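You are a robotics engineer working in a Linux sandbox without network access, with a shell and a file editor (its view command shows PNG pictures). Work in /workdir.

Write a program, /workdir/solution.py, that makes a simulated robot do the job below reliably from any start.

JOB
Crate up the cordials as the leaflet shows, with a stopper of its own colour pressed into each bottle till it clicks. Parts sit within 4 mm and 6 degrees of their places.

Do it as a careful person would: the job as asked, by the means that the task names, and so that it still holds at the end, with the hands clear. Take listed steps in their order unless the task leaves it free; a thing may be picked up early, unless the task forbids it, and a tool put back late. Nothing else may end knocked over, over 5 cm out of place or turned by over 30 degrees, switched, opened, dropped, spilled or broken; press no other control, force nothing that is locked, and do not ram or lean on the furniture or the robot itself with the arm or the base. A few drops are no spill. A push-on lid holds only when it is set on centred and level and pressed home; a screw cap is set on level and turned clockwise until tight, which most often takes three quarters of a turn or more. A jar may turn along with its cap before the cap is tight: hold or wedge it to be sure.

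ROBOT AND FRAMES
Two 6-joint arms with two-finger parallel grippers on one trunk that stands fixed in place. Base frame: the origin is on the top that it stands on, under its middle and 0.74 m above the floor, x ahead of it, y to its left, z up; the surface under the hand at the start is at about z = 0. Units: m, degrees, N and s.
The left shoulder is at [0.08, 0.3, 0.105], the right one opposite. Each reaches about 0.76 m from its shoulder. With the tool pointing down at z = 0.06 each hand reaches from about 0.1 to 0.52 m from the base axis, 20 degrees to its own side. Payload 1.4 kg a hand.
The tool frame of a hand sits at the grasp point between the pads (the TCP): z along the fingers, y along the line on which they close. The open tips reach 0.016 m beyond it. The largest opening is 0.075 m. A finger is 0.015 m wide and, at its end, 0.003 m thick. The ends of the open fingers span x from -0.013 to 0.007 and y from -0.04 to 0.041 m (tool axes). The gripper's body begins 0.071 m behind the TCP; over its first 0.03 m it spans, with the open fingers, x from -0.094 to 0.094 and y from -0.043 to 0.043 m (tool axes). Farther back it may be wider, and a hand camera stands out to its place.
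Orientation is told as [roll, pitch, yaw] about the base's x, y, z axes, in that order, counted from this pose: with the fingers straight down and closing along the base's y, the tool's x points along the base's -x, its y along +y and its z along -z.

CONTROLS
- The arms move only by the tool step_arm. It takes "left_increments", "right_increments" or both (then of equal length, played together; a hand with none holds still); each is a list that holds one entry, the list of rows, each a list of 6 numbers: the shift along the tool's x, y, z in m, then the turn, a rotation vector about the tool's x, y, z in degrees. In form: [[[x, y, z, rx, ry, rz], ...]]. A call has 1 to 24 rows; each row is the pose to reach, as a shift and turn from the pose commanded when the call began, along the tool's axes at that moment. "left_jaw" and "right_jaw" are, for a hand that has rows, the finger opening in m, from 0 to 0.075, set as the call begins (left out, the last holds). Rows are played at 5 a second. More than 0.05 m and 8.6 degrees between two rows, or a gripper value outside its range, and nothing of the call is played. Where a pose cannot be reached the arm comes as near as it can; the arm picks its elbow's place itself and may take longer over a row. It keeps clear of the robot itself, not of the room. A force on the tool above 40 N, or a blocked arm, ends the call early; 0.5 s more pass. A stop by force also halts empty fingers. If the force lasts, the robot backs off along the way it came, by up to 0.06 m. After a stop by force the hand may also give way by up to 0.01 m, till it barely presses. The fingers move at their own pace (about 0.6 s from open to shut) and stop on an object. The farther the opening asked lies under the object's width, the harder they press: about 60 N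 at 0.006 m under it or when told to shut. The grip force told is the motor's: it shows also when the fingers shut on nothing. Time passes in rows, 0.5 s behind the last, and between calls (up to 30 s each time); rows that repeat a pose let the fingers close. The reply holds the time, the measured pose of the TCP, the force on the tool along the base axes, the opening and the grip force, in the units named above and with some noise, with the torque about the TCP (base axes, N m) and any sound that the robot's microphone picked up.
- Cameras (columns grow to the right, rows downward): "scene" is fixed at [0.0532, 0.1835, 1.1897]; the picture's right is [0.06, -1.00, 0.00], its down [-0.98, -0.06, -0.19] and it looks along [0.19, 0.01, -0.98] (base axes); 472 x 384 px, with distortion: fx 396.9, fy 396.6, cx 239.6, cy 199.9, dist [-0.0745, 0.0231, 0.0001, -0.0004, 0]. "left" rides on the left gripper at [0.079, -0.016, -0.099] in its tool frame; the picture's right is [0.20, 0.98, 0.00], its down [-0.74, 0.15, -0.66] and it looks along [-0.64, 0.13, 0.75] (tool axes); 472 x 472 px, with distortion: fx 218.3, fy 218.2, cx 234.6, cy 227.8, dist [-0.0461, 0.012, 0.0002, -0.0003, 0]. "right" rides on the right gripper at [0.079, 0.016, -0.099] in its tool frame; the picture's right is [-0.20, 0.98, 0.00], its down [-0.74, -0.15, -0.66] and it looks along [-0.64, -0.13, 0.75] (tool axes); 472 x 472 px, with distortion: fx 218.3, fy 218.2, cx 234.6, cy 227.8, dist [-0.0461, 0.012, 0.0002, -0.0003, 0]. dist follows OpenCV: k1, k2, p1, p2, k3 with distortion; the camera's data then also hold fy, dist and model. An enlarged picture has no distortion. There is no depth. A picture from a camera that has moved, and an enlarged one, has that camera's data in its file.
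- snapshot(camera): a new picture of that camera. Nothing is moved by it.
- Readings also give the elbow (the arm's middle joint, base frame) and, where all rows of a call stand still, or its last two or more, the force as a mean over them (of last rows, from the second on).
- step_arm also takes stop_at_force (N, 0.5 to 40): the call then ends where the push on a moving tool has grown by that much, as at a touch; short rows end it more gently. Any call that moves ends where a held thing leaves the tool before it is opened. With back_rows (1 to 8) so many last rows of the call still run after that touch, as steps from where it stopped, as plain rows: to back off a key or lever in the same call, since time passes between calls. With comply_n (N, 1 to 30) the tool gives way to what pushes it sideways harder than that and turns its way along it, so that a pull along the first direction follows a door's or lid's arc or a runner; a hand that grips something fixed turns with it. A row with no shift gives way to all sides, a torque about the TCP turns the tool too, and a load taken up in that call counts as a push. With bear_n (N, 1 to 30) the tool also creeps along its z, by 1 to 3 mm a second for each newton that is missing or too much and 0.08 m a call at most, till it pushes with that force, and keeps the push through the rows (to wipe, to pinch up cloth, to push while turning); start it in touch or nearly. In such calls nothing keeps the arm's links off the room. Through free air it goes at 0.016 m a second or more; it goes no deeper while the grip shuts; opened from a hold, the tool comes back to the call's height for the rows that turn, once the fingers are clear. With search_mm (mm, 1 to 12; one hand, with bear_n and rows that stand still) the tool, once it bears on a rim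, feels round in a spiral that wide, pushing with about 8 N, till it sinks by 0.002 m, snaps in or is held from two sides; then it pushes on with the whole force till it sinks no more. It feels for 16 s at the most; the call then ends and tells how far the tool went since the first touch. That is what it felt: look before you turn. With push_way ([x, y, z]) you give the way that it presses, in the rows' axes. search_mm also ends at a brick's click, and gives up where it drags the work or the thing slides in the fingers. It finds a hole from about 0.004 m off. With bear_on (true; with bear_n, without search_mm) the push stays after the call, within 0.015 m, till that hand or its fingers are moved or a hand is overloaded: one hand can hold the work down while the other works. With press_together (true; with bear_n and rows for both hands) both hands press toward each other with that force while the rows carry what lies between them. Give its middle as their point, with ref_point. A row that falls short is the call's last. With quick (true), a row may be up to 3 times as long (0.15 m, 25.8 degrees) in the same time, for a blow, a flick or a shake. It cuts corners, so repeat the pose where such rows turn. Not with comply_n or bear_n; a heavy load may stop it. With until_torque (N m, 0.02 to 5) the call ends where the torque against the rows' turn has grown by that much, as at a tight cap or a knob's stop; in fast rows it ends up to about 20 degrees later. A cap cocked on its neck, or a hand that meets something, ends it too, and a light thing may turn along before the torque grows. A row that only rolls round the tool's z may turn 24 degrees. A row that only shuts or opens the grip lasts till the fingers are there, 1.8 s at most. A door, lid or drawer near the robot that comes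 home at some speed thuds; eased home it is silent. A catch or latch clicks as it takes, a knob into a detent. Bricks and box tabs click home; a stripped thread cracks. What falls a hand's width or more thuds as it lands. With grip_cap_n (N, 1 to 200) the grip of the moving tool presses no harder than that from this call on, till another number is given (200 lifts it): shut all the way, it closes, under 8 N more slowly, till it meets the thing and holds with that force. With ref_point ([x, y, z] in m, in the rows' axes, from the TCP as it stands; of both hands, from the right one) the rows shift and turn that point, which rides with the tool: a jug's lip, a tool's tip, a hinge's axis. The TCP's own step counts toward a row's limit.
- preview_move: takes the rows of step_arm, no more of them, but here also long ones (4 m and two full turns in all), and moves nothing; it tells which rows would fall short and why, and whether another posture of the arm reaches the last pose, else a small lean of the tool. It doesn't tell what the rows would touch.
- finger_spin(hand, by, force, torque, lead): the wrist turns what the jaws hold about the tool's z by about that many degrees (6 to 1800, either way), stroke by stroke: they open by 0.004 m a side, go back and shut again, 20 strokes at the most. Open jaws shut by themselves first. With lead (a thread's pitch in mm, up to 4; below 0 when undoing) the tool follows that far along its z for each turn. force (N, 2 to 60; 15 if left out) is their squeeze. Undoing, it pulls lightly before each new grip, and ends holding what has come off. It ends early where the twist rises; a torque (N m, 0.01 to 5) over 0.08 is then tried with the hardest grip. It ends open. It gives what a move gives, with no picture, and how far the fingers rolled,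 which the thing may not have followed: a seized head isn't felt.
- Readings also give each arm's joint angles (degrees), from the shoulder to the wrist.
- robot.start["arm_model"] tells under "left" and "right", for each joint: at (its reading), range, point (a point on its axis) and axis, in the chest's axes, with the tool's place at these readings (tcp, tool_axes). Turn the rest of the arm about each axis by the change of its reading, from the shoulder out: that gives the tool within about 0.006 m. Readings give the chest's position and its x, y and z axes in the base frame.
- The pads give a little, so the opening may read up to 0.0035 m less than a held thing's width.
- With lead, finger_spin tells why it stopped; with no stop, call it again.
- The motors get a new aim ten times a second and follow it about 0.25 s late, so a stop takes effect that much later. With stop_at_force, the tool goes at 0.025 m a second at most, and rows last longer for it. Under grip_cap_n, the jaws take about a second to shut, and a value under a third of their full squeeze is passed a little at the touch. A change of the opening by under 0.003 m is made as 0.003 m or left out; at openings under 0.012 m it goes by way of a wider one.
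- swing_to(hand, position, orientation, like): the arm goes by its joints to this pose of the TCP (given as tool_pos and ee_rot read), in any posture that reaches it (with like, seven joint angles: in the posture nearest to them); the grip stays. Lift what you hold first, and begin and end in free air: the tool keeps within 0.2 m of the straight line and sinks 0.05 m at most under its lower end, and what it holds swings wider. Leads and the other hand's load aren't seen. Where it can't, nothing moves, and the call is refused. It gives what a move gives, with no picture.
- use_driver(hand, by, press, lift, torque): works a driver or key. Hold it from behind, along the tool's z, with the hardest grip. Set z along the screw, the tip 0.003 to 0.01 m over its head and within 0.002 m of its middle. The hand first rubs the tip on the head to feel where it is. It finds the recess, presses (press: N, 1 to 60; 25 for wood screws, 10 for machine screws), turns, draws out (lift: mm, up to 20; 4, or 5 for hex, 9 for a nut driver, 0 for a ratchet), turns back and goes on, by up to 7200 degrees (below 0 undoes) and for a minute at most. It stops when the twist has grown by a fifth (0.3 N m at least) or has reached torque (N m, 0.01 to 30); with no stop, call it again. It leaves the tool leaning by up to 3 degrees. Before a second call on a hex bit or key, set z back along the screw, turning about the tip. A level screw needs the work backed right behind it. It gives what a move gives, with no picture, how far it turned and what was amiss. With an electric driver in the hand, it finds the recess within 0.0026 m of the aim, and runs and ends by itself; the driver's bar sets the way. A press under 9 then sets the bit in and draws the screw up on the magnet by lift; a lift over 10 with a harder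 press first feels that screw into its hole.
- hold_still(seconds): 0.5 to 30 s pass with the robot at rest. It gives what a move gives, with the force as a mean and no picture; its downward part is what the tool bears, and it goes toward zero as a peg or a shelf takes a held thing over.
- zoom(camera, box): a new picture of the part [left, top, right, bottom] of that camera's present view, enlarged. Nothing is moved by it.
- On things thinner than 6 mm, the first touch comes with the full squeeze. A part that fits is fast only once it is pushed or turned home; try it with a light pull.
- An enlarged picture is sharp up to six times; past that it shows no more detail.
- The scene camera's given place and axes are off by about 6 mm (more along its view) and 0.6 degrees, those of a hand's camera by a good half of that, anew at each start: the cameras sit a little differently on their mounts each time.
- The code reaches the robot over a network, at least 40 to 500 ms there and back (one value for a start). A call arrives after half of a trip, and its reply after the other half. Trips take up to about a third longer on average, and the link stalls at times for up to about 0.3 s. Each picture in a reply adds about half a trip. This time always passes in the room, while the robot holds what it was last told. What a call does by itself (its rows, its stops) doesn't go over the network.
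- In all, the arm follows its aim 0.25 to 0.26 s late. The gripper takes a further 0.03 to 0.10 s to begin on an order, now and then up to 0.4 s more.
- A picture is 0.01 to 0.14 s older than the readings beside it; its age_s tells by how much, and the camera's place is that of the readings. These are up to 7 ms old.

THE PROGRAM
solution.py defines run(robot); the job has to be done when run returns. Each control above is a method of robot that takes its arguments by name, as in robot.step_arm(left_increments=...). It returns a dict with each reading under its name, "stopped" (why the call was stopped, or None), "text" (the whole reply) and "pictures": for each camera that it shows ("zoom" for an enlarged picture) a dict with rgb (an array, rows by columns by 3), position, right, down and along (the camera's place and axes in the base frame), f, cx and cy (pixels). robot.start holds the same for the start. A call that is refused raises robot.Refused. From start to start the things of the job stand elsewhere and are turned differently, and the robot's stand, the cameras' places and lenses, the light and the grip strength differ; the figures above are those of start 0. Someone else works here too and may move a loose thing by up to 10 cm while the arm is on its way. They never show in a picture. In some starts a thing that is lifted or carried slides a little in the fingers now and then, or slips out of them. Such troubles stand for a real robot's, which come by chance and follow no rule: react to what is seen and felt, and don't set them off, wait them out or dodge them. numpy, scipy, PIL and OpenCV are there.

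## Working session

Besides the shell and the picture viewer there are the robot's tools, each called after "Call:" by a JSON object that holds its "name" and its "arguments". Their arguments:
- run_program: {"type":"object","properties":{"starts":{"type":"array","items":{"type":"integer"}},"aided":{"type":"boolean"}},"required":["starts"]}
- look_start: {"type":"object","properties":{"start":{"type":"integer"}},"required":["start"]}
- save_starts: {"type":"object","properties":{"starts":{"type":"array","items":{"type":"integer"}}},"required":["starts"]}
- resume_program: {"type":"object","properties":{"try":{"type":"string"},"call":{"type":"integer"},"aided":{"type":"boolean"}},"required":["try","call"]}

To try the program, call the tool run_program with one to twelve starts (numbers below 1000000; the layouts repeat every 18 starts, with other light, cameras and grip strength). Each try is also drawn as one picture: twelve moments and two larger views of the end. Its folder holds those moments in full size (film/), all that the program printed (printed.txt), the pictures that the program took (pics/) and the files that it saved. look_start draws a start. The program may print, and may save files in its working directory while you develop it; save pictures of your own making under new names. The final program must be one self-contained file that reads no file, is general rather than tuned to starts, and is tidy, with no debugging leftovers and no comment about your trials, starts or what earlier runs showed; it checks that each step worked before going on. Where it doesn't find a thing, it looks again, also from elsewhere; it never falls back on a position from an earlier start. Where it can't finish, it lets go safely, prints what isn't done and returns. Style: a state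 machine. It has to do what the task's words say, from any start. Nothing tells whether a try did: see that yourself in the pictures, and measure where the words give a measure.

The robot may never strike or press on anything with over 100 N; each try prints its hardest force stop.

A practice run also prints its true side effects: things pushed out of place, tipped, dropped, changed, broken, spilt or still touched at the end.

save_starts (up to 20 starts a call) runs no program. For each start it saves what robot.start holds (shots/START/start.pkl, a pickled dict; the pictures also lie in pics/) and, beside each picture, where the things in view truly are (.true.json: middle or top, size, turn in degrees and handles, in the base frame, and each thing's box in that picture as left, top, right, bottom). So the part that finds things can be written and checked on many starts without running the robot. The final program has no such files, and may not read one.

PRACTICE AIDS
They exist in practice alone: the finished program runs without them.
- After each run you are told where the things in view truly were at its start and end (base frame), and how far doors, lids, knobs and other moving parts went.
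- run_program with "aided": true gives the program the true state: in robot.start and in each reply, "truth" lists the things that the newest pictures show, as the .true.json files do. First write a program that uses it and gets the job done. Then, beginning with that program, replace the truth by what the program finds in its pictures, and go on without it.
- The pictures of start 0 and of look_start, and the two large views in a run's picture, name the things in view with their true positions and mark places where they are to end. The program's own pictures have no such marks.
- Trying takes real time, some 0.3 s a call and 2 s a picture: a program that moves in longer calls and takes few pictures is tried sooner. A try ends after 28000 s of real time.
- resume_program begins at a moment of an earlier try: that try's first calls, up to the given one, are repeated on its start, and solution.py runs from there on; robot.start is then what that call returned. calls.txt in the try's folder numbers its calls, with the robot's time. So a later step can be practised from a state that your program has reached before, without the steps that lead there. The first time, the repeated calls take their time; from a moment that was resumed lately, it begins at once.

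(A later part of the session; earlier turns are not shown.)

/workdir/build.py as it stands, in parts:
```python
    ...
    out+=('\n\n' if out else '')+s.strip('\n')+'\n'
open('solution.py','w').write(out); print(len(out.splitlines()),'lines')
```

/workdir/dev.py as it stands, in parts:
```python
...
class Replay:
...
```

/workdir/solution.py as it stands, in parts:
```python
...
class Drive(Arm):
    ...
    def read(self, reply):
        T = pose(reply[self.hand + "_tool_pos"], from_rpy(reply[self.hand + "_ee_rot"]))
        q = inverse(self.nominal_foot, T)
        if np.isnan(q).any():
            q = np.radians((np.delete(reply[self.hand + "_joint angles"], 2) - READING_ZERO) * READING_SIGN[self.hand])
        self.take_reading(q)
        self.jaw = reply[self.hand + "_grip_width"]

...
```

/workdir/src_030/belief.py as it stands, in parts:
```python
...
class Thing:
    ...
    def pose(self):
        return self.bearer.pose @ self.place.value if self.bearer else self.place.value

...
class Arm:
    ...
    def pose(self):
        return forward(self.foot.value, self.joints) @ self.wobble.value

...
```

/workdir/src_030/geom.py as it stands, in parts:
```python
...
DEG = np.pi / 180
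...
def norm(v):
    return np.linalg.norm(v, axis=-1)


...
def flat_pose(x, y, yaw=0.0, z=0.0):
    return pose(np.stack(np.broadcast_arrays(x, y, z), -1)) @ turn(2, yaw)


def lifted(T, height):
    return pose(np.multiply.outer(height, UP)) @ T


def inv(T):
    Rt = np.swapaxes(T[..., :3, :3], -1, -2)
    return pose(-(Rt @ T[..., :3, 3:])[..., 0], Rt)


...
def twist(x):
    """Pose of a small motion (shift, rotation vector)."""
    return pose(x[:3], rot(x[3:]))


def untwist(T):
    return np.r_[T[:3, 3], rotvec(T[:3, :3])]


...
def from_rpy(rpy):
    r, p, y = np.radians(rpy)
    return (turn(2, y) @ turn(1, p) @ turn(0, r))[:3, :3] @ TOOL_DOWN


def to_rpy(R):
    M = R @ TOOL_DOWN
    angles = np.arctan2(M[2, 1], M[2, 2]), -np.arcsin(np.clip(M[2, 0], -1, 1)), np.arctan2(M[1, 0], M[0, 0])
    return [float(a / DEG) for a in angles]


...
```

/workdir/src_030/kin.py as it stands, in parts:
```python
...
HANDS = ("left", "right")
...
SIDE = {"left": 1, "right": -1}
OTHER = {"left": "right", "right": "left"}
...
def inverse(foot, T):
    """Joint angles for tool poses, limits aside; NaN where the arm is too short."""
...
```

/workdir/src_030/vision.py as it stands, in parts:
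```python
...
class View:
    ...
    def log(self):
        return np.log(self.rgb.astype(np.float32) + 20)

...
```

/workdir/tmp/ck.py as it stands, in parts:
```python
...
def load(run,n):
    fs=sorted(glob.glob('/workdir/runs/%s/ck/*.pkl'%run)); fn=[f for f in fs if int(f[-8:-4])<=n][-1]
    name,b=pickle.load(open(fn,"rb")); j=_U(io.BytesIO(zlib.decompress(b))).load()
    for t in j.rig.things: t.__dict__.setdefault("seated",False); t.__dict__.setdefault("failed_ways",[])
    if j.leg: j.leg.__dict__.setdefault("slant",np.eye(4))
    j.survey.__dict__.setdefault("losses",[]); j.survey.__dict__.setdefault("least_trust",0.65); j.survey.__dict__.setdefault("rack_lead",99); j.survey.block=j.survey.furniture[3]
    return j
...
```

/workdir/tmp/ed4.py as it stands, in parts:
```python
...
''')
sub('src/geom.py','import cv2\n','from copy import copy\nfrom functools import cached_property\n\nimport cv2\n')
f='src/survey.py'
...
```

```bash
cd /workdir; cat src/kin.py; cat src/space.py
```

```text
from geom import *

# ---------------------------------------------------------------- arm kinematics
# Joint angles are counted about the axes below, from the posture with the upper arm upright and the fingers down.

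HANDS = ("left", "right")
CAMERAS = HANDS + ("scene",)
SIDE = {"left": 1, "right": -1}
OTHER = {"left": "right", "right": "left"}
JOINT_AXES = (2, 1, 1, 1, 0, 2)
JOINT_PLACES = np.array([[0, 0, 0], [0.02, 0, 0.105], [0, 0, 0.264], [0.245, 0, 0.06], [0, 0, -0.074], [0, 0, 0]])
WRIST_TO_TOOL = pose([-0.0439, 0, -0.1663], TOOL_DOWN)
PAD_MIDDLE, FINGER_END, OPEN = -0.003, 0.016, 0.075
READING_ZERO = np.array([0, 0, 90, 90, 90, 0])
READING_SIGN = {"left": np.array([-1, 1, 1, 1, 1, 1]), "right": np.array([1, 1, 1, 1, -1, -1])}
LOWEST = np.radians([-140, -88, -70, -150, -70, -118])
HIGHEST = np.radians([140, 118, 85, -2, 70, 118])
LINK_MASSES = ((1, 1.3, (0, 0, 0.13)), (2, 1.0, (0.12, 0, 0.03)), (3, 0.4, (0.04, 0, -0.074)), (5, 1.0, (0, 0, -0.065)))


def link_frames(foot, q):
    """Frames of the six links and of the tool, for one posture or a stack of them."""
    T, frames = foot, []
    for k, axis in enumerate(JOINT_AXES):
        link = turn(axis, q[..., k])
        link[..., :3, 3] = JOINT_PLACES[k]
        T = T @ link
        frames.append(T)
    return np.stack(frames + [T @ WRIST_TO_TOOL], -3)


def forward(foot, q):
    return link_frames(foot, q)[..., 6, :, :]


def inverse(foot, T):
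    """Joint angles for tool poses, limits aside; NaN where the arm is too short."""
    W = inv(foot) @ T @ inv(WRIST_TO_TOOL)
    swivel = np.arctan2(W[..., 1, 3], W[..., 0, 3])
    W = turn(2, -swivel) @ W
    pitch = np.arctan2(W[..., 0, 2], W[..., 2, 2])
    drop, upper = -JOINT_PLACES[4, 2], JOINT_PLACES[2, 2]
    fore, crook = norm(JOINT_PLACES[3]), np.arctan2(JOINT_PLACES[3, 0], JOINT_PLACES[3, 2])
    x = W[..., 0, 3] + drop * np.sin(pitch) - JOINT_PLACES[1, 0]
    z = W[..., 2, 3] + drop * np.cos(pitch) - JOINT_PLACES[1, 2]
    cosine = (x * x + z * z - upper ** 2 - fore ** 2) / (2 * upper * fore)
    bend = np.arccos(np.where(np.abs(cosine) < 0.99, cosine, np.nan))
    shoulder = np.arctan2(x, z) - np.arctan2(fore * np.sin(bend), upper + fore * np.cos(bend))
    elbow = bend - crook
    return np.stack([swivel, shoulder, elbow, wrap(pitch - shoulder - elbow + 1.5) - 1.5,
                     -np.arcsin(np.clip(W[..., 1, 2], -1, 1)), np.arctan2(W[..., 1, 0], W[..., 1, 1])], -1)


def joint_twists(frames):
    """Motion in the base frame (shift at the origin, turn) for each joint, as six columns."""
    axes = np.array([frames[k, :3, axis] for k, axis in enumerate(JOINT_AXES)])
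    return np.r_[np.cross(frames[:6, :3, 3], axes).T, axes.T]


def joint_torques(frames, point, force):
    """Torque on each joint from a force at a point."""
    return joint_twists(frames).T @ np.r_[force, np.cross(point, force)]


def weight_torques(frames):
    torques = np.zeros(6)
    for link, mass, middle in LINK_MASSES:
        torques[:link + 1] += joint_torques(frames, apply(frames[link], middle), -9.81 * mass * UP)[:link + 1]
    return torques


def ball_chain(a, b, radius, gap=1.2):
    a, b = np.array(a, float), np.array(b, float)
    return [(*p, radius) for p in np.linspace(a, b, int(np.ceil(norm(b - a) / radius / gap)) + 1)]


# The robot's body as balls (x, y, z, radius): for each link, for the hand in the tool's frame, for one shut finger.
LINK_BALLS = [np.array(balls) for balls in (
    ball_chain((0, 0, 0.04), (0.015, 0, 0.1), 0.052),
    ball_chain((0, 0, 0.04), (0, 0, 0.21), 0.042) + [(0, 0, 0.264, 0.056)],
    [(0.045, 0, 0.045, 0.056)] + ball_chain((0.09, 0, 0.06), (0.21, 0, 0.06), 0.036),
    [(0, 0, 0, 0.045), (0.05, 0, -0.025, 0.038), (0.062, 0, -0.074, 0.042)])]
PALM_BALLS = np.array(
    ball_chain((-0.044, 0, -0.1), (-0.044, 0, -0.175), 0.035) + [(-0.088, 0, -0.093, 0.022)]
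    + [ball for y in (-0.031, -0.01, 0.01, 0.031) for ball in ball_chain((-0.08, y, -0.07), (-0.007, y, -0.07), 0.015)])
CAMERA_BALLS = np.array(
    ball_chain((-0.005, 0, -0.124), (0.065, -0.014, -0.114), 0.009, 1.6) + [(0.087, -0.018, -0.108, 0.02)])
FINGER_ROWS = ((0.013, 0.003, -0.012, 0.006), (0.007, 0.0035, -0.016, 0.006), (0, 0.0045, -0.022, 0.007),
               (-0.008, 0.0055, -0.029, 0.008), (-0.018, 0.007, -0.039, 0.009), (-0.03, 0.0095, -0.058, 0.011),
               (-0.047, 0.014, -0.096, 0.013), (-0.058, 0.016, -0.096, 0.014))
FINGER_BALLS = np.concatenate([ball_chain((x0 + r, r, z), (x1 - r, r, z), r, 1.4) for z, r, x0, x1 in FINGER_ROWS])
POLE_BALLS = np.array(
    [(0, 0, 0.02, 0.055), (-0.11, 0, 0.66, 0.07)] + ball_chain((0, 0, 0.07), (-0.17, 0, 0.58), 0.03, 1.5))
FOOT_BALLS = np.array([(-0.005, y, 0.02, 0.045) for y in (-0.065, 0.065)])


def finger_balls(jaw):
    finger = FINGER_BALLS + [0, jaw / 2, 0, 0]
    return np.r_[finger, finger * [1, -1, 1, 1]]


def hand_balls(hand, jaw):
    return np.r_[PALM_BALLS, CAMERA_BALLS * [1, SIDE[hand], 1, 1], finger_balls(jaw)]


def moved_balls(T, balls):
    centres = apply(T, balls[:, :3])
    return np.concatenate([centres, np.broadcast_to(balls[:, 3:], centres.shape[:-1] + (1,))], -1)


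def arm_balls(frames, on_tool):
    """Balls of the links and of what rides on the tool, for the frames of one posture or of a stack."""
    parts = [moved_balls(frames[..., k, :, :], balls) for k, balls in enumerate(LINK_BALLS)]
    return np.concatenate(parts + [moved_balls(frames[..., 6, :, :], on_tool)], -2)
from vision import *

# ---------------------------------------------------------------- free space and routes

LEVERS = np.array([0.55, 0.55, 0.45, 0.27, 0.22, 0.16])
LINK_COUNT = sum(len(balls) for balls in LINK_BALLS)
FIXED_COUNT = len(LINK_BALLS[0]) + 1
BASE_COUNT = len(LINK_BALLS[0]) + len(LINK_BALLS[1])


def travel(change):
    """Roughly how far the hand goes for a change of the joint angles."""
    return norm(change * LEVERS)


def ball_gaps(a, b):
    """Least gap of each of the balls a to any of the balls b."""
    squares = (a[..., :3] ** 2).sum(-1)[..., None] + (b[..., :3] ** 2).sum(-1)[..., None, :]
    squares = squares - 2 * a[..., :3] @ np.swapaxes(b[..., :3], -1, -2)
    return (np.sqrt(np.maximum(squares, 0)) - b[..., None, :, 3]).min(-1) - a[..., 3]


class Space:
    """Where one arm can go among the things and the rest of the robot. Postures are true joint angles."""
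    NEAR, LINK_SLACK, ROBOT_SLACK, WRIST_AHEAD = 0.03, 0.005, 0.01, 0.06
    LOW_MARGINS = np.radians([1.5, 1.5, 12, 1.5, 1.5, 1.5])  # a nearly straight elbow can't be steered

    def __init__(self, arm, things, robot_balls, walls, floor=0.0):
        self.foot, self.robot_balls, self.walls, self.floor = arm.foot.value, robot_balls, walls, floor
        error = np.abs(arm.joints - arm.reading)  # the limits hold both for the readings and for the true angles
        self.low, self.high = LOWEST + error + self.LOW_MARGINS, HIGHEST - error - 1.5 * DEG
        self.obstacles = [(t.shape, t.pose) for t in things]

    def solve(self, T):
        q = inverse(self.foot, T)
        return np.where(((q >= self.low) & (q <= self.high)).all(-1)[..., None], q, np.nan)

    def slack(self, q):
        """Angle left to the nearest joint limit."""
        return np.minimum(q - self.low, self.high - q).min(-1)

    def clearance(self, Q, on_tool):
        """Least distance to anything for each posture, up to NEAR."""
        if len(Q) > 400:
            return np.concatenate([self.clearance(Q[k:k + 400], on_tool) for k in range(0, len(Q), 400)])
        frames = link_frames(self.foot, Q)
        balls = arm_balls(frames, on_tool)
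        balls[:, :LINK_COUNT, 3] += self.LINK_SLACK
        wrist_ahead = ((frames[:, 4, :3, 3] - frames[:, 0, :3, 3]) * frames[:, 0, :3, 0]).sum(1)
        least = np.minimum(wrist_ahead - self.WRIST_AHEAD, self.NEAR)
        moving = balls[:, BASE_COUNT:]
        least = np.minimum(least, (moving[..., 2] - moving[..., 3]).min(1) - self.floor)
        for *normal, distance in self.walls:
            least = np.minimum(least, distance - (moving @ [*normal, 1]).max(1))
        bulky = balls[:, np.r_[np.ones(LINK_COUNT, bool), (on_tool[:, 3] > 0.008) | (np.arange(len(on_tool)) % 4 == 0)]]
        to_robot = ball_gaps(bulky[:, LINK_COUNT:], balls[:, :BASE_COUNT]).min(1)
        balls, bulky = balls[:, FIXED_COUNT:], bulky[:, FIXED_COUNT:]
        lowest, highest = bulky[..., :3].min((0, 1)) - 0.16, bulky[..., :3].max((0, 1)) + 0.16
        near = ((self.robot_balls[:, :3] > lowest) & (self.robot_balls[:, :3] < highest)).all(1)
        if near.any():
            to_robot = np.minimum(to_robot, ball_gaps(bulky, self.robot_balls[near]).min(1) - self.ROBOT_SLACK)
        least = np.minimum(least, np.maximum(to_robot, to_robot / 4 + 0.003))  # the slack may be used up at need
        owner, flat = np.repeat(np.arange(len(Q)), balls.shape[1]), balls.reshape(-1, 4)
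        low = flat[:, 2] - flat[:, 3] < Leaflet.height + self.NEAR
        owner, (x, y, z, radius) = owner[low], flat[low].T.copy()
        for shape, T in self.obstacles:
            mx, my, mz = apply(T, UP * shape.height / 2)
            squares = (x - mx) ** 2 + (y - my) ** 2 + (z - mz) ** 2
            near = np.flatnonzero(squares < (radius + shape.radius + self.NEAR) ** 2)
            if len(near):
                local = apply(inv(T), np.c_[x[near], y[near], z[near]])
                np.minimum.at(least, owner[near], shape.distance(local) - radius[near])
        return least


class Router:
    """Finds a route between two postures (RRT-connect). It may be as tight near its ends as the ends are."""

    def __init__(self, space, on_tool, rng, upright, margin):
        self.space, self.on_tool, self.rng, self.upright, self.margin = space, on_tool, rng, upright, margin

    def free(self, Q):
        tool = forward(self.space.foot, Q)
        needed = np.full(len(Q), self.margin)
        for place, room in self.ends:
            needed = np.minimum(needed, room - 0.001 + 0.2 * np.maximum(norm(tool[:, :3, 3] - place) - 0.005, 0))
        free = self.space.clearance(Q, self.on_tool) >= needed
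        return free if self.upright is None else free & (tool[:, 2, :3] @ self.upright > np.cos(20 * DEG))

    def advance(self, a, b):
        """The farthest free posture on the line from a to b, and whether that is b."""
        Q = np.linspace(a, b, int(travel(b - a) / 0.012) + 2)[1:]
        free = self.free(Q)
        if free.all():
            return b, True
        return (Q[free.argmin() - 2] if free.argmin() > 1 else None), False

    def waypoints(self, start, goal):
        """Free postures at random, with the tool turned much as it is at either end."""
        n, ends = 500, forward(self.space.foot, np.array([start, goal]))
        T = ends[self.rng.integers(2, size=n)]
        places = ends[0, :3, 3] + self.rng.random((n, 1)) * (ends[1, :3, 3] - ends[0, :3, 3])
        places = np.where(self.rng.random((n, 1)) < 0.5, places, T[:, :3, 3])
        places += self.rng.normal(size=(n, 3)) * self.rng.uniform(0.01, 0.14, (n, 1)) + UP * 0.04
        T = pose(places) @ turn(2, self.rng.normal(size=n) * 0.5) @ pose(R=T[:, :3, :3])
        Q = self.space.solve(T @ turn(1, self.rng.normal(size=n) * (0.35 if self.upright is None else 0.12)))
        Q = Q[~np.isnan(Q[:, 0])]
        return Q[self.free(Q)] if len(Q) else Q

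    def route(self, start, goal, effort):
        ends = np.array([start, goal])
        self.ends = list(zip(forward(self.space.foot, ends)[:, :3, 3], self.space.clearance(ends, self.on_tool)))
        if self.advance(start, goal)[1]:
            return ends
        trees, pool = ([[start]], [[goal]]), []
        for attempt in range(effort):
            pool = pool or list(self.waypoints(start, goal)[:60]) or [(start + goal) / 2]
            near = self.grow(trees[attempt % 2], pool.pop())
            far = self.grow(trees[1 - attempt % 2], near[-1]) if near else None
            if far and np.array_equal(far[-1], near[-1]):
                path = near + far[-2::-1]
                return self.shorten(path[::-1] if attempt % 2 else path)
        return None

    def grow(self, tree, target):
        """A tree is a list of branches, each from the root on. Returns the new branch toward the target."""
        branch = tree[travel(np.array([b[-1] for b in tree]) - target).argmin()]
        reached = self.advance(branch[-1], target)[0]
        if reached is None:
            return None
        tree.append(branch + [reached])
        return tree[-1]

    def shorten(self, path):
        for _ in range(25):
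            if len(path) < 3:
                break
            i, j = np.sort(self.rng.choice(len(path) - 1, 2, replace=False))
            a, b = (path[k] + max(0, min(1, self.rng.uniform(-0.3, 1.3))) * (path[k + 1] - path[k]) for k in (i, j))
            if self.advance(a, b)[1]:
                path = path[:i + 1] + [a, b] + path[j + 1:]
                path = [q for k, q in enumerate(path) if k == 0 or travel(q - path[k - 1]) > 1e-9]
```

```bash
cd /workdir; cat > tmp/t84.py <<'EOF'
import sys; sys.path.insert(0,'/workdir/tmp')
from ck import *
np.set_printoptions(precision=1,suppress=True,linewidth=190)
run=sys.argv[1]; R=Replay(run)
for n in map(int,sys.argv[2:]):
    name,kw,r=R.log[n]; hand='left' if 'left_increments' in kw else 'right'
    prev=next(R.log[k][2] for k in range(n-1,0,-1) if not isinstance(R.log[k][2],str) and 'left_tool_pos' in R.log[k][2])
    foot=flat_pose(0.06,0.3*SIDE[hand])
    def T(r): return pose(r[hand+'_tool_pos'],from_rpy(r[hand+'_ee_rot']))
    print('==',n,name,hand,r['stopped'],'dt %.1f'%(r['time_s']-prev['time_s']))
    print(' before q',inverse(foot,T(prev))/DEG,T(prev)[:3,3]*1e3,prev[hand+'_joint angles'])
    for k,row in enumerate(kw[hand+'_increments'][0]):
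        M=T(prev)@twist(np.r_[row[:3],np.array(row[3:])*DEG]); print('   row',k+1,inverse(foot,M)/DEG,M[:3,3]*1e3)
    print(' after q',inverse(foot,T(r))/DEG,T(r)[:3,3]*1e3,r[hand+'_joint angles'],'F',r[hand+'_ft_force'],r[hand+'_wrist_torque'])
    o=OTHER[hand]; print(' other',r[o+'_joint angles'],r[o+'_tool_pos'])
    print(r['text'][:600])
EOF
./py tmp/t84.py 032_start100 369 490 507
```

```text
== 369 step_arm left stopped in row 14 (left hand): the arm was blocked; the commanded pose is now the measured one dt 4.1
 before q [ -69.2   53.6  -36.3 -102.2   -0.9    5.7] [ 309.4 -375.   181.2] [69.2, 53.6, 0.0, 53.8, -12.3, 89.1, 5.7]
   row 1 [ -69.1   52.7  -37.1 -104.4   -0.9    5.7] [ 310.5 -376.5  207.9]
   row 2 [ -69.1   51.8  -37.9 -106.7   -1.     5.7] [ 311.2 -376.7  234.8]
   row 3 [ -69.    49.9  -38.4 -106.1   -1.     5.7] [ 309.5 -372.1  260.6]
   row 4 [ -69.    49.8  -39.1 -105.3   -1.     5.7] [ 309.5 -371.7  264.2]
   row 5 [ -69.    49.7  -39.8 -104.6   -1.     5.7] [ 309.4 -371.3  267.9]
   row 6 [ -69.    49.7  -40.5 -103.8   -1.1    5.7] [ 309.3 -370.8  271.5]
   row 7 [ -69.    49.7  -40.6 -103.7   -1.1    5.7] [ 309.3 -370.8  272.1]
   row 8 [ -69.    49.7  -41.2 -103.1   -1.5    5.7] [ 308.  -371.   274.7]
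   row 9 [ -69.    49.7  -41.9 -102.4   -1.6    5.7] [ 307.9 -370.6  277.8]
   row 10 [ -69.    49.7  -42.6 -101.6   -1.6    5.7] [ 307.9 -370.3  281. ]
   row 11 [ -69.    49.7  -43.3 -100.9   -1.6    5.7] [ 307.8 -369.9  284.1]
   row 12 [ -69.    49.7  -43.9 -100.4   -1.6    5.7] [ 307.7 -369.6  286.4]
   row 13 [ -69.    49.7  -44.  -100.2   -1.6    5.7] [ 307.7 -369.5  287.2]
   row 14 [ -69.    49.7  -44.  -100.2   -1.6    5.7] [ 307.7 -369.5  287.2]
 after q [-69.1  53.4 -42.  -91.9  -1.2   5.5] [ 307.5 -369.5  189.7] [69.1, 53.4, 0.0, 48.1, -1.9, 88.9, 5.5] F [-0.2, -1.6, -0.3] [-0.08, -0.02, 0.0]
 other [113.4, -18.8, 0.0, 81.5, 82.5, 130.6, 73.1] [0.0328, -0.0452, 0.3263]
time_s: 737.3
left_tool_pos: [0.3075, -0.3695, 0.1897]
left_ee_rot: [-30.8, -78.9, -39.0]
left_ft_force: [-0.2, -1.6, -0.3]
left_wrist_torque: [-0.08, -0.02, 0.0]
left_grip_width: 0.026
left_grasp_force: 56.8
left_joint angles: [69.1, 53.4, 0.0, 48.1, -1.9, 88.9, 5.5]
left_elbow: [0.143, 0.0829, 0.263]
right_tool_pos: [0.0328, -0.0452, 0.3263]
right_ee_rot: [32.1, -42.6, 14.2]
right_ft_force: [0.0, 0.2, 0.2]
right_wrist_torque: [0.02, -0.01, -0.03]
right_grip_width: 0.075
right_grasp_force: 0.2
right_joint angles: [113.4, -18.8, 0.0, 81.5, 82.5, 130.6, 73.1]
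right_elbow: [0.0859, -0.36, 0.355]
== 490 step_arm left stopped in row 12 (left hand): the arm was blocked; the commanded pose is now the measured one dt 3.7
 before q [ -75.2    9.9   32.9 -127.6   -4.8    5.1] [ 176.1 -207.6  177.5] [75.2, 9.9, 0.0, 122.9, -37.6, 85.2, 5.1]
   row 1 [ -75.2    8.6   32.1 -129.7   -4.8    5.1] [ 176.4 -210.2  204. ]
   row 2 [ -75.2    7.3   31.3 -131.8   -4.8    5.2] [ 176.3 -211.3  230.8]
   row 3 [ -75.2    7.    30.9 -131.1   -4.8    5.2] [ 176.3 -211.   234. ]
   row 4 [ -75.2    6.5   30.4 -130.2   -4.8    5.2] [ 176.3 -210.7  238.2]
   row 5 [ -74.9    6.1   29.8 -129.2   -4.8    5.2] [ 178.8 -209.7  242.4]
   row 6 [ -74.9    5.9   29.6 -128.7   -4.9    5.2] [ 178.8 -209.5  244.5]
   row 7 [ -74.9    5.7   29.3 -128.2   -4.9    5.2] [ 178.8 -209.3  246.6]
   row 8 [ -74.9    5.3   28.7 -127.3   -4.9    5.2] [ 178.8 -209.   250.8]
   row 9 [ -74.9    4.9   28.1 -126.3   -4.9    5.1] [ 178.8 -208.6  255. ]
   row 10 [ -74.8    4.6   27.7 -125.6   -4.9    5.1] [ 178.8 -208.3  258.2]
   row 11 [ -74.8    4.5   27.6 -125.3   -4.9    5.1] [ 178.8 -208.1  259.3]
   row 12 [ -74.8    4.5   27.6 -125.3   -4.9    5.1] [ 178.8 -208.1  259.3]
 after q [ -74.9    7.5   28.9 -116.2   -5.     5. ] [ 176.6 -201.8  184. ] [74.9, 7.5, 0.0, 118.9, -26.2, 85.0, 5.0] F [-0.1, -1.2, -1.6] [-0.15, -0.03, 0.01]
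 other [104.2, -34.2, 0.0, 104.0, 82.3, 64.9, 67.8] [-0.0843, -0.1686, 0.2735]
time_s: 964.6
left_tool_pos: [0.1766, -0.2018, 0.184]
left_ee_rot: [-29.9, -78.2, -49.5]
left_ft_force: [-0.1, -1.2, -1.6]
left_wrist_torque: [-0.15, -0.03, 0.01]
left_grip_width: 0.0263
left_grasp_force: 57.4
left_joint angles: [74.9, 7.5, 0.0, 118.9, -26.2, 85.0, 5.0]
left_elbow: [0.074, 0.247, 0.3668]
right_tool_pos: [-0.0843, -0.1686, 0.2735]
right_ee_rot: [35.7, 9.9, 45.9]
right_ft_force: [0.1, 0.3, -0.4]
right_wrist_torque: [0.03, 0.03, 0.02]
right_grip_width: 0.0748
right_grasp_force: 0.1
right_joint angles: [104.2, -34.2, 0.0, 104.0, 82.3, 64.9, 67.8]
right_elbow: [0.092, -0.4239, 0.32
== 507 step_arm left stopped in row 6 (left hand): the arm was blocked; the commanded pose is now the measured one dt 5.2
 before q [ -74.6    5.4   25.4 -110.4   -5.1    4.9] [ 178.2 -199.9  207. ] [74.6, 5.4, 0.0, 115.3, -20.2, 84.8, 5.0]
   row 1 [ -74.5    6.4   27.5 -112.5   -5.2    5. ] [ 178.5 -198.7  189.9]
   row 2 [ -74.9    6.6   28.3 -115.    -4.6    5.3] [ 177.4 -200.7  191.9]
   row 3 [ -74.9    6.8   29.4 -118.3   -4.5    5.4] [ 177.5 -202.5  194.8]
   row 4 [ -75.     7.    30.2 -120.8   -4.5    5.5] [ 177.6 -203.6  197. ]
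   row 5 [ -75.     7.1   30.4 -121.7   -4.4    5.6] [ 177.6 -203.9  197.7]
   row 6 [ -75.     7.1   30.4 -121.7   -4.4    5.6] [ 177.6 -203.9  197.7]
 after q [ -74.9    6.5   29.4 -115.7   -4.9    5.5] [ 175.6 -198.5  186.7] [74.8, 6.5, 0.0, 119.4, -25.7, 85.0, 5.4] F [0.5, -0.1, -2.2] [-0.07, 0.03, -0.01]
 other [104.2, -34.2, 0.0, 104.0, 82.3, 64.9, 67.8] [-0.0843, -0.1685, 0.2735]
time_s: 1007.1
left_tool_pos: [0.1756, -0.1985, 0.1867]
left_ee_rot: [-31.6, -78.0, -47.7]
left_ft_force: [0.5, -0.1, -2.2]
left_wrist_torque: [-0.07, 0.03, -0.01]
left_grip_width: 0.0263
left_grasp_force: 56.6
left_joint angles: [74.8, 6.5, 0.0, 119.4, -25.7, 85.0, 5.4]
left_elbow: [0.073, 0.2518, 0.3671]
right_tool_pos: [-0.0843, -0.1685, 0.2735]
right_ee_rot: [35.7, 9.9, 45.9]
right_ft_force: [-0.7, -0.8, 0.0]
right_wrist_torque: [0.0, 0.01, -0.04]
right_grip_width: 0.0748
right_grasp_force: 0.1
right_joint angles: [104.2, -34.2, 0.0, 104.0, 82.3, 64.9, 67.8]
right_elbow: [0.092, -0.4239, 0
```

```bash
cd /workdir; cat > tmp/t85.py <<'EOF'
import sys; sys.path.insert(0,'/workdir/tmp')
from ck import *
np.set_printoptions(precision=1,suppress=True,linewidth=190)
rows=[];bl=[]
for d in sorted(glob.glob('runs/0[23]*_start*/rec.pkl')):
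    if int(d[5:8])<19: continue
    try: log=pickle.load(open(d,'rb'))
    except Exception: continue
    if log[0][2]['time_s']>1: continue
    def T(r,hand): return pose(r[hand+'_tool_pos'],from_rpy(r[hand+'_ee_rot']))
    cmd={h:T(log[0][2],h) for h in HANDS}; last={}
    for n,(name,kw,r) in enumerate(log):
        if n==0 or isinstance(r,str): continue
        if name=='swing_to': cmd[kw['hand']]=pose(kw['position'],from_rpy(kw['orientation'])); hand=kw['hand']
        elif name=='step_arm':
            hand='left' if 'left_increments' in kw else 'right'; row=kw[hand+'_increments'][0][-1]
            cmd[hand]=cmd[hand]@twist(np.r_[row[:3],np.array(row[3:])*DEG])
        else: continue
        foot=flat_pose(0.06,0.3*SIDE[hand])
        e=untwist(inv(cmd[hand])@T(r,hand)); qa=inverse(foot,cmd[hand]); dq=(inverse(foot,T(r,hand))-qa)/DEG
        rec=(norm(e[:3])*1e3,norm(e[3:])/DEG,dq,d[5:-8],n,name,qa/DEG,r[hand+'_grasp_force'],len(kw.get(hand+'_increments',[[]])[0]))
        if r['stopped']:
            if 'blocked' in r['stopped']: bl.append((rec,last.get(hand),r['stopped'][:24]))
            cmd[hand]=T(r,hand)
        else: rows.append(rec); last[hand]=rec
pickle.dump((rows,bl),open('tmp/t85.pkl','wb'))
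print(len(rows))
for key in (0,1):
    for r in sorted(rows,key=lambda r:-r[key])[:12]: print('%.1f mm %.1f deg'%r[:2],*r[2:])
    print()
for r,l,s in bl: print(s,r[3:6],'rows',r[8],r[6],'| now %.1f mm %.1f deg'%r[:2],r[2],'| before %.1f mm %.1f deg'%l[:2],l[2])
EOF
./py tmp/t85.py
```

```text
30886
263.3 mm 22.1 deg [-28.7  20.8   8.2  -5.9  22.3  31.9] 029_start103 221 step_arm [ 91.8  -0.1 -40.8 -23.   -2.   -3.3] 0.1 18
83.8 mm 14.6 deg [-0.1 -4.2 -4.1 -6.2 -0.4  0.2] 029_start102 499 step_arm [ 57.1  37.5  -9.5 -50.4   5.2   4.2] 52.4 6
82.7 mm 14.3 deg [-0.4 -4.3 -4.1 -5.8  0.1  0.5] 029_start102 436 step_arm [ 57.4  37.5  -9.9 -50.    4.9   3.7] 52.6 6
82.7 mm 14.6 deg [-0.2 -4.6 -3.6 -6.4 -0.8  0.2] 029_start102 370 step_arm [ 58.1  37.9 -10.8 -48.8   3.9   5.4] 52.3 6
82.0 mm 14.3 deg [-0.1 -4.5 -3.9 -5.9 -0.1  0.7] 029_start102 307 step_arm [ 57.2  37.4 -10.2 -49.3   4.7   4.3] 51.2 6
80.8 mm 14.0 deg [-0.1 -4.1 -4.1 -5.7 -0.6  0.3] 029_start102 429 step_arm [ 56.5  37.1  -9.4 -50.6   6.2   4.3] 52.1 6
79.2 mm 14.0 deg [ 0.  -4.4 -3.5 -6.  -0.1  0.8] 029_start102 300 step_arm [ 56.7  37.   -9.6 -50.    5.3   4.8] 51.7 6
78.5 mm 13.7 deg [ 0.2 -4.2 -3.7 -5.7 -0.1  0.4] 029_start102 362 step_arm [ 57.   37.4 -10.4 -49.6   3.5   5. ] 52.2 6
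78.4 mm 13.9 deg [-0.1 -4.5 -3.5 -5.8 -0.7  0.4] 029_start102 234 step_arm [ 57.7  36.6  -9.6 -48.5   4.    5. ] 52.4 6
75.0 mm 12.9 deg [ 0.2 -3.9 -3.9 -5.  -0.2  0.6] 029_start102 227 step_arm [ 56.9  36.   -8.9 -49.6   3.9   5.1] 51.9 6
70.3 mm 9.0 deg [-0.1  2.5  3.   3.5  0.2 -0.2] 032_start98 412 step_arm [ 12.7  48.7 -38.8 -99.   -1.6   0.1] 58.9 12
69.5 mm 8.9 deg [ 0.1  2.8  2.3  3.8 -0.   0.2] 025_start93 312 step_arm [-74.4  51.  -44.8 -96.2  -0.4  -0.1] 50.7 13

263.3 mm 22.1 deg [-28.7  20.8   8.2  -5.9  22.3  31.9] 029_start103 221 step_arm [ 91.8  -0.1 -40.8 -23.   -2.   -3.3] 0.1 18
82.7 mm 14.6 deg [-0.2 -4.6 -3.6 -6.4 -0.8  0.2] 029_start102 370 step_arm [ 58.1  37.9 -10.8 -48.8   3.9   5.4] 52.3 6
83.8 mm 14.6 deg [-0.1 -4.2 -4.1 -6.2 -0.4  0.2] 029_start102 499 step_arm [ 57.1  37.5  -9.5 -50.4   5.2   4.2] 52.4 6
82.0 mm 14.3 deg [-0.1 -4.5 -3.9 -5.9 -0.1  0.7] 029_start102 307 step_arm [ 57.2  37.4 -10.2 -49.3   4.7   4.3] 51.2 6
82.7 mm 14.3 deg [-0.4 -4.3 -4.1 -5.8  0.1  0.5] 029_start102 436 step_arm [ 57.4  37.5  -9.9 -50.    4.9   3.7] 52.6 6
79.2 mm 14.0 deg [ 0.  -4.4 -3.5 -6.  -0.1  0.8] 029_start102 300 step_arm [ 56.7  37.   -9.6 -50.    5.3   4.8] 51.7 6
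80.8 mm 14.0 deg [-0.1 -4.1 -4.1 -5.7 -0.6  0.3] 029_start102 429 step_arm [ 56.5  37.1  -9.4 -50.6   6.2   4.3] 52.1 6
78.4 mm 13.9 deg [-0.1 -4.5 -3.5 -5.8 -0.7  0.4] 029_start102 234 step_arm [ 57.7  36.6  -9.6 -48.5   4.    5. ] 52.4 6
78.5 mm 13.7 deg [ 0.2 -4.2 -3.7 -5.7 -0.1  0.4] 029_start102 362 step_arm [ 57.   37.4 -10.4 -49.6   3.5   5. ] 52.2 6
75.0 mm 12.9 deg [ 0.2 -3.9 -3.9 -5.  -0.2  0.6] 029_start102 227 step_arm [ 56.9  36.   -8.9 -49.6   3.9   5.1] 51.9 6
67.8 mm 11.8 deg [-0.3 -3.8 -2.9 -5.  -0.5  0.2] 029_start102 486 step_arm [ 57.3  35.9  -9.  -52.6   5.5   3.9] 51.9 6
68.9 mm 11.7 deg [ 0.  -3.8 -3.3 -4.5 -0.9  0.3] 029_start102 354 step_arm [ 57.7  36.6 -10.2 -51.1   4.    5.3] 51.9 6

stopped in row 13 (left  ('021_start64', 488, 'step_arm') rows 13 [ -46.8   46.6  -36.7 -103.    12.3    7.9] | now 93.5 mm 13.7 deg [-0.1  3.6  2.2  7.9  0.2 -0.2] | before 11.6 mm 1.0 deg [ 0.1 -0.6 -0.5  0.2  0.2 -0.3]
stopped in row 24 (left  ('021_start64', 493, 'step_arm') rows 24 [ -28.4   15.5   -3.6 -106.2  -22.4   -0.6] | now 80.7 mm 13.4 deg [-0.3  3.   2.5  7.7  0.8  0.5] | before 42.7 mm 6.5 deg [-0.1  0.7  2.4  3.4  0.1  0.1]
stopped in row 13 (left  ('021_start68', 567, 'step_arm') rows 24 [-35.9  20.6 -17.4 -36.5 -10.8 -17.5] | now 30.0 mm 6.4 deg [ 0.1 -1.2 -1.3 -3.7 -1.  -0. ] | before 28.8 mm 5.8 deg [-0.  -1.5 -1.4 -2.8 -0.7  0.1]
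stopped in row 14 (right ('022_start73', 722, 'step_arm') rows 24 [ 32.5  34.5 -28.4 -51.2   2.4   3.1] | now 46.9 mm 9.2 deg [ 0.3 -2.1 -0.8 -6.3  0.5  0.3] | before 46.6 mm 8.5 deg [-0.  -2.1 -1.5 -4.9  0.5  0.1]
stopped in row 12 (left  ('022_start73', 813, 'step_arm') rows 24 [-22.1  30.2 -28.6 -40.4  -2.6   1.9] | now 33.5 mm 7.2 deg [-0.1 -1.2 -0.8 -5.1  0.6 -0.5] | before 32.3 mm 6.6 deg [ 0.1 -1.7 -0.6 -4.2  0.4 -0.4]
stopped in row 12 (left  ('022_start82', 445, 'step_arm') rows 12 [ -46.5   46.8  -38.  -102.    12.4    7.6] | now 91.3 mm 13.6 deg [-0.1  3.4  2.1  8.1 -0.1 -0.1] | before 9.4 mm 0.4 deg [ 0.  -0.4 -1.   1.   0.1 -0. ]
stopped in row 12 (right ('025_start84', 818, 'step_arm') rows 24 [ -28.8   -9.3   34.8  -28.5   50.4 -106.3] | now 24.0 mm 7.8 deg [ 0.2 -0.6  0.1  0.1  7.5 -2.2] | before 20.5 mm 5.0 deg [ 0.2 -1.2 -0.4 -1.5  4.5 -1.4]
stopped in row 15 (right ('025_start84', 909, 'step_arm') rows 24 [ -28.5   -8.7   32.9  -26.3   50.9 -105.3] | now 30.1 mm 9.3 deg [ 0.1 -0.8  0.2  0.   9.3 -0.7] | before 22.6 mm 6.0 deg [ 0.2 -1.1 -0.3 -1.2  5.5 -0.4]
stopped in row 12 (right ('025_start95', 368, 'step_arm') rows 12 [  34.4   42.3  -28.1 -107.7    4.2    0.9] | now 91.4 mm 13.4 deg [-0.2  3.5  2.2  7.7  0.3 -0.1] | before 6.0 mm 0.6 deg [-0.1 -0.9  0.7 -0.3  0.4 -0. ]
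stopped in row 10 (right ('025_start95', 370, 'step_arm') rows 10 [ 34.2  42.6 -32.5 -98.9   4.5   0.8] | now 85.9 mm 12.5 deg [-0.   3.2  2.4  6.8 -0.1 -0.1] | before 48.8 mm 7.5 deg [ 0.   1.7  1.1  4.7 -0.1  0.1]
stopped in row 13 (right ('025_start95', 692, 'step_arm') rows 24 [ 53.5  26.5 -26.8 -34.7   1.5   2.4] | now 32.6 mm 7.1 deg [ 0.2 -1.5 -0.9 -4.6  0.   0.2] | before 30.8 mm 6.3 deg [ 0.  -1.9 -0.9 -3.5 -0.2  0.1]
stopped in row 14 (left  ('029_start104', 657, 'step_arm') rows 24 [-29.8  13.5  -9.1 -37.1  -8.3 -13.5] | now 26.7 mm 5.9 deg [-0.2 -1.3 -1.  -3.4 -0.9 -0.2] | before 26.7 mm 5.9 deg [-0.1 -1.7 -0.8 -3.4 -0.7 -0.1]
stopped in row 14 (left  ('032_start100', 369, 'step_arm') rows 14 [-69.   50.7 -44.8 -99.8  -1.3   5.6] | now 89.8 mm 13.4 deg [-0.1  2.7  2.8  7.9  0.2 -0. ] | before 8.1 mm 0.7 deg [-0.  -1.   0.6 -0.3 -0.2  0. ]
stopped in row 12 (left  ('032_start100', 490, 'step_arm') rows 12 [ -74.8    5.    26.8 -124.6   -5.1    5. ] | now 74.2 mm 13.0 deg [-0.1  2.5  2.1  8.4  0.2  0.1] | before 2.3 mm 0.6 deg [-0.  -0.4  0.7 -0.8  0.2  0.2]
stopped in row 6 (left h ('032_start100', 507, 'step_arm') rows 6 [ -74.9    5.5   28.3 -125.9   -4.8    5.6] | now 61.5 mm 12.4 deg [ 0.   1.   1.1 10.3 -0.1 -0.1] | before 49.0 mm 8.0 deg [-0.1  2.   1.6  4.4  0.3 -0. ]
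stopped in row 6 (left h ('032_start100', 514, 'step_arm') rows 6 [ -75.     5.5   28.1 -125.8   -4.7    5.1] | now 60.0 mm 12.0 deg [ 0.1  1.1  1.2  9.8 -0.   0.2] | before 51.3 mm 7.9 deg [-0.   2.   2.3  3.7  0.2 -0.1]
stopped in row 6 (left h ('032_start100', 521, 'step_arm') rows 6 [ -75.     5.5   28.1 -125.7   -5.2    5.5] | now 60.8 mm 12.2 deg [ 0.2  1.3  0.9 10.1  0.1 -0.2] | before 49.5 mm 7.9 deg [-0.1  2.   1.8  4.1  0.4 -0.1]
stopped in row 6 (left h ('032_start100', 528, 'step_arm') rows 6 [ -75.     5.5   28.1 -125.7   -4.7    5.3] | now 60.7 mm 12.5 deg [ 0.1  0.9  1.  10.5 -0.4  0. ] | before 50.0 mm 8.0 deg [-0.1  2.2  1.8  4.   0.4 -0.1]
stopped in row 6 (left h ('032_start100', 535, 'step_arm') rows 6 [ -75.     5.5   28.1 -125.7   -4.7    5.3] | now 61.6 mm 12.4 deg [ 0.1  1.3  0.9 10.2 -0.2 -0. ] | before 50.4 mm 7.8 deg [ 0.   2.1  2.1  3.6  0.2 -0.1]
stopped in row 6 (left h ('032_start100', 542, 'step_arm') rows 6 [ -74.9    5.5   28.2 -125.8   -4.7    5.2] | now 60.4 mm 12.2 deg [ 0.2  1.5  0.6 10.1 -0.4 -0. ] | before 50.1 mm 7.8 deg [-0.   2.3  1.8  3.7  0.3 -0.1]
stopped in row 14 (left  ('032_start155', 557, 'step_arm') rows 24 [-27.4  19.6 -15.9 -31.6   4.2   2.7] | now 27.5 mm 5.9 deg [ 0.  -1.3 -1.4 -3.3 -0.1 -0.2] | before 27.6 mm 6.1 deg [ 0.  -1.6 -1.1 -3.4 -0.1 -0. ]
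```

```bash
cd /workdir; cat > tmp/t86.py <<'EOF'
import pickle,numpy as np
np.set_printoptions(precision=1,suppress=True,linewidth=190)
rows,bl=pickle.load(open('tmp/t85.pkl','rb'))
rows=[r for r in rows if not np.isnan(r[2]).any()]
for r in sorted(rows,key=lambda r:-r[2][3])[:30]: print('%.1f mm %.1f deg'%r[:2],*r[2:],'pitch %.0f'%r[6][1:4].sum())
print(np.histogram([r[2][3] for r in rows],np.arange(2,7,.25)))
print(np.histogram([r[1] for r in rows if r[2][3]>0],np.arange(5,11,.25)))
EOF
./py tmp/t86.py; grep -n "mass" src/shapes.py
```

```text
36.2 mm 1.0 deg [ 0.  -3.3 -3.5  6.4 -0.6 -0.5] 025_start94 633 step_arm [-78.2  30.6  10.7 -96.2 -18.3 -11.6] 0.1 12 pitch -55
38.5 mm 8.1 deg [ 0.3  1.8 -0.1  6.4 -0.6 -0. ] 021_start67 523 step_arm [ -61.3   -6.8   26.6 -107.4   22.6    4.9] 52.0 6 pitch -88
44.4 mm 8.6 deg [-0.4  1.7  0.5  6.3 -0.3 -0.1] 032_start100 375 step_arm [ -31.8  -20.2   19.1 -100.3    5.1    5.4] 57.2 24 pitch -101
34.1 mm 7.4 deg [-0.1  0.7  0.3  6.3 -0.4 -0.3] 021_start67 474 step_arm [ -51.3   -0.5   22.9 -109.8   13.     3.5] 51.9 6 pitch -87
30.5 mm 6.9 deg [-0.1  0.5  0.2  6.3  0.5 -0.3] 025_start93 499 step_arm [ -27.6  -26.4   43.2 -103.1  -18.1   -3.2] 50.7 6 pitch -86
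30.8 mm 6.9 deg [ 0.2  0.6  0.2  6.2 -0.3  0.3] 021_start67 524 step_arm [ -61.3   -5.5   27.6 -108.6   22.7    4.5] 51.8 7 pitch -87
34.5 mm 7.8 deg [ 0.4  1.5  0.2  6.1 -0.7 -0.2] 032_start155 481 step_arm [-31.2 -39.6  44.  -90.3  -0.4   0.5] 54.5 24 pitch -86
40.2 mm 8.1 deg [ 0.4  1.7  0.3  6.1 -0.6 -0.1] 021_start67 461 step_arm [-46.3 -11.5  20.5 -96.1  -0.4  -1.1] 51.7 24 pitch -87
34.1 mm 7.3 deg [-0.1  0.8  0.3  6.1  0.2 -0.4] 021_start67 473 step_arm [ -51.3   -0.7   21.9 -108.5   12.4    3.5] 51.9 6 pitch -87
31.4 mm 6.9 deg [ 0.4  0.6  0.2  6.1 -0.6 -0.3] 032_start103 472 step_arm [ -52.4   -0.6   17.4 -103.    14.9    3.7] 52.2 17 pitch -86
34.0 mm 7.3 deg [-0.1  0.7  0.3  6.1 -0.2 -0.4] 021_start67 475 step_arm [ -51.6   -0.3   23.9 -110.9   13.     3.5] 52.2 6 pitch -87
48.2 mm 8.7 deg [ 0.3  0.8  1.9  6.1 -0.4 -0.1] 025_start95 378 step_arm [  52.7   -4.2   19.2 -108.2    3.1    0.7] 58.7 21 pitch -93
33.2 mm 7.1 deg [-0.2  0.9  0.1  6.   0.3 -0.3] 021_start67 472 step_arm [ -51.4   -0.8   20.8 -107.3   12.5    3.4] 51.7 3 pitch -87
32.7 mm 7.0 deg [-0.4  0.5  0.4  6.   0.2 -0.3] 021_start67 466 step_arm [ -51.5   -0.7   20.5 -107.3   12.7    3.1] 51.5 6 pitch -88
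33.0 mm 6.9 deg [-0.3  0.8  0.2  6.   0.3  0.4] 032_start103 487 step_arm [ -51.7    0.1   20.3 -105.9   13.5    3.3] 51.8 6 pitch -86
32.8 mm 7.3 deg [ 0.2  0.9  0.3  6.  -0.2  0.2] 022_start83 469 step_arm [-32.  -40.2  52.1 -97.1  -0.   -0.1] 53.2 8 pitch -85
35.2 mm 0.9 deg [ 0.2 -3.  -3.6  6.  -0.5  0.6] 022_start76 627 step_arm [-78.7  30.5  10.6 -96.  -17.3 -12. ] 0.0 12 pitch -55
31.4 mm 6.9 deg [-0.1  0.5  0.5  6.   0.8 -0.3] 025_start93 498 step_arm [ -27.9  -26.5   42.1 -101.9  -18.1   -3.3] 51.5 6 pitch -86
32.9 mm 7.0 deg [ 0.1  0.6  0.4  6.   0.2 -0.3] 021_start67 477 step_arm [ -51.9    0.4   26.3 -114.    12.6    3.5] 52.6 6 pitch -87
33.6 mm 7.1 deg [ 0.2  0.8  0.3  6.  -0.2 -0.3] 021_start67 476 step_arm [ -51.8    0.1   25.4 -112.8   13.1    3.5] 52.1 7 pitch -87
30.4 mm 6.7 deg [ 0.1  0.5  0.4  5.9 -0.1 -0.3] 025_start93 485 step_arm [ -28.5  -26.6   40.5 -100.6  -16.7   -3. ] 51.4 6 pitch -87
31.9 mm 6.9 deg [ 0.2  0.4  0.6  5.9 -0.4  0.1] 032_start137 496 step_arm [-32.2 -39.8  46.7 -91.2   0.1  -0.4] 53.8 6 pitch -84
31.4 mm 6.9 deg [-0.   0.4  0.5  5.9  0.1  0.2] 032_start137 497 step_arm [-31.9 -39.7  46.7 -91.5  -0.4  -0.5] 53.4 3 pitch -84
30.6 mm 6.7 deg [ 0.3  0.6  0.2  5.9 -0.1  0.2] 032_start116 439 step_arm [  27.7  -17.2   41.8 -111.7   13.9    1.4] 59.7 6 pitch -87
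32.5 mm 6.8 deg [ 0.1  0.8  0.2  5.9 -0.4  0.2] 025_start95 401 step_arm [  52.5    1.4   36.7 -129.5    3.7    0.8] 58.9 13 pitch -91
32.2 mm 6.7 deg [-0.1  0.3  0.7  5.9 -0.2  0.6] 032_start98 423 step_arm [  28.2  -17.7   34.8 -104.4   14.5    1.5] 58.9 6 pitch -87
32.0 mm 6.7 deg [ 0.   0.7  0.3  5.9 -0.3  0.4] 032_start103 491 step_arm [ -52.2    1.1   24.9 -111.5   14.2    3.2] 51.7 5 pitch -86
31.9 mm 6.7 deg [ 0.1  0.3  0.7  5.9 -0.3  0.7] 032_start98 424 step_arm [  27.8  -17.5   35.  -104.6   14.7    1.3] 58.6 3 pitch -87
30.5 mm 6.8 deg [ 0.   0.6  0.3  5.8 -0.1 -0.2] 032_start116 442 step_arm [  27.9  -12.3   51.8 -126.6   14.5    1.9] 59.0 8 pitch -87
48.0 mm 9.0 deg [ 0.2  1.6  1.6  5.8 -0.1 -0.2] 032_start100 383 step_arm [ -34.2  -29.8   39.8 -103.4   -3.2    4.5] 56.7 3 pitch -93
(array([484, 588, 777, 854, 696, 535, 446, 304, 230, 238, 166, 124,  89, 117,  67,  31,  13,   5,   0]), array([2. , 2.2, 2.5, 2.8, 3. , 3.2, 3.5, 3.8, 4. , 4.2, 4.5, 4.8, 5. , 5.2, 5.5, 5.8, 6. , 6.2, 6.5, 6.8]))
(array([639, 476, 353, 316, 256, 197, 194, 216, 116,  79,  80,  46,  28,   5,  17,  10,   5,   0,   0,   0,   0,   0,   0]), array([ 5. ,  5.2,  5.5,  5.8,  6. ,  6.2,  6.5,  6.8,  7. ,  7.2,  7.5,  7.8,  8. ,  8.2,  8.5,  8.8,  9. ,  9.2,  9.5,  9.8, 10. , 10.2, 10.5, 10.8]))
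78:    What can be held also has a mass and balls that fill it. Rests are the poses that it can lie in on the table.
105:    mass = 0.0  # it is only ever drawn over the table, which bears it
137:    height, half_thickness, half_slot, slot_end, mass = 0.086, 0.002, 0.0026, 0.0415, 0.04
276:    mass = 0.38
292:    mass, plug, size_doubt = 0.008, 0.015, 0.04
```

```bash
cd /workdir; cat > tmp/mkexp.py <<'EOF'
import sys; sys.path.insert(0,'/workdir/tmp')
from ck import *
log=pickle.load(open('runs/032_start100/rec.pkl','rb'))
def T(r,hand): return pose(r[hand+'_tool_pos'],from_rpy(r[hand+'_ee_rot']))
cmd={h:T(log[0][2],h) for h in HANDS}
for n,(name,kw,r) in enumerate(log[:507]):
    if n==0 or isinstance(r,str): continue
    if name=='swing_to': cmd[kw['hand']]=pose(kw['position'],from_rpy(kw['orientation'])); hand=kw['hand']
    elif name=='step_arm':
        hand='left' if 'left_increments' in kw else 'right'; row=kw[hand+'_increments'][0][-1]
        cmd[hand]=cmd[hand]@twist(np.r_[row[:3],np.array(row[3:])*DEG])
    else: continue
    if r['stopped']: cmd[hand]=T(r,hand)
src=open('src/geom.py').read()+open('src/kin.py').read().replace('from geom import *','')
src+='\nCMD=np.array(%r)\nROWS=%r\n'%(cmd['left'].tolist(),log[507][1]['left_increments'][0])+open(sys.argv[1]).read()
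open('solution.py','w').write(src)
EOF
cat > tmp/x1.py <<'EOF'
np.set_printoptions(precision=1,suppress=True,linewidth=190)
def run(robot):
    S={'cmd':CMD.copy(),'r':robot.hold_still(seconds=0.5)}
    foot=flat_pose(0.06,0.3)
    def meas(): r=S['r']; return pose(r['left_tool_pos'],from_rpy(r['left_ee_rot']))
    def play(name,Ts,quiet=False):
        rows=[untwist(inv(S['cmd'])@T) for T in Ts]; rows=[[float(v) for v in np.r_[r[:3],r[3:]/DEG]] for r in rows]
        m0,t0,e0=meas(),S['r']['time_s'],norm((S['cmd']-meas())[:3,3])
        S['r']=r=robot.step_arm(left_increments=[rows]); S['cmd']=Ts[-1]
        if not quiet or r['stopped']: print(name,'n',len(rows),'dt %.1f'%(r['time_s']-t0),'err %.0f -> %.0f'%(e0*1e3,norm((S['cmd']-meas())[:3,3])*1e3),'moved',(meas()-m0)[:3,3]*1e3,(r['stopped'] or '')[:52])
        if r['stopped']:
            S['r']=robot.swing_to(hand='left',position=[float(v) for v in A[:3,3]],orientation=to_rpy(A[:3,:3])); S['cmd']=A
    def line(T,n): 
        st=untwist(inv(S['cmd'])@T); return [S['cmd']@twist(st*k/n) for k in range(1,n+1)]
    A=lifted(CMD,0.08)
    def home(up=True):
        play('h',line(lifted(A,-0.03 if up else 0.03),3),True); play('h',line(A,2),True)
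    play('rise',line(A,3))
    for n in (3,6,12): home(); play('still',[A]*n)
    home(); play('507',[A@twist(np.r_[r[:3],np.array(r[3:])*DEG]) for r in ROWS])
    for step in (1,2,4,8):
        for n in (4,10):
            home(); play('up %d'%step,line(lifted(A,step*n/1e3),n))
    for step in (1,2,4):
        for n in (4,10):
            home(); play('down %d'%step,line(lifted(A,-step*n/1e3),n))
    for step in (2,4):
        home(); play('up %d +still'%step,line(lifted(A,step*8/1e3),8)+[lifted(A,step*8/1e3)]*2)
        home(); play('down %d +still'%step,line(lifted(A,-step*5/1e3),5)+[lifted(A,-step*5/1e3)]*2)
        home(False); play('rev up %d'%step,line(lifted(A,step*8/1e3),8))
    home()
EOF
head -12 src/geom.py; ./py tmp/mkexp.py tmp/x1.py; sed -n 500,512p runs/032_start100/calls.txt | cut -c1-120
```

```text
"""Packs the cordial gift crate: long divider, short dividers, back row, front row, stoppers.

Things are found by their colours and edges. Their outlines are then fitted to every picture, which also tells the
errors of the arms and cameras. A planner chooses arm, hold and route for each part, and the state machine (Job, at
the end of the file) carries the moves out, checks them, and mends what has gone wrong. Units: m, rad and N.
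"""
from copy import copy
from functools import cached_property

import cv2
import numpy as np
from scipy import ndimage
500 986.4 s zoom
501 987.2 s snapshot
502 1001.9 s step_arm
503 1002.1 s zoom
504 1002.6 s zoom
505 1003.1 s zoom
506 1003.9 s snapshot
507 1007.1 s step_arm
508 1008.1 s swing_to
509 1010.5 s step_arm
510 1010.8 s zoom
511 1011.3 s zoom
512 1011.7 s zoom
```

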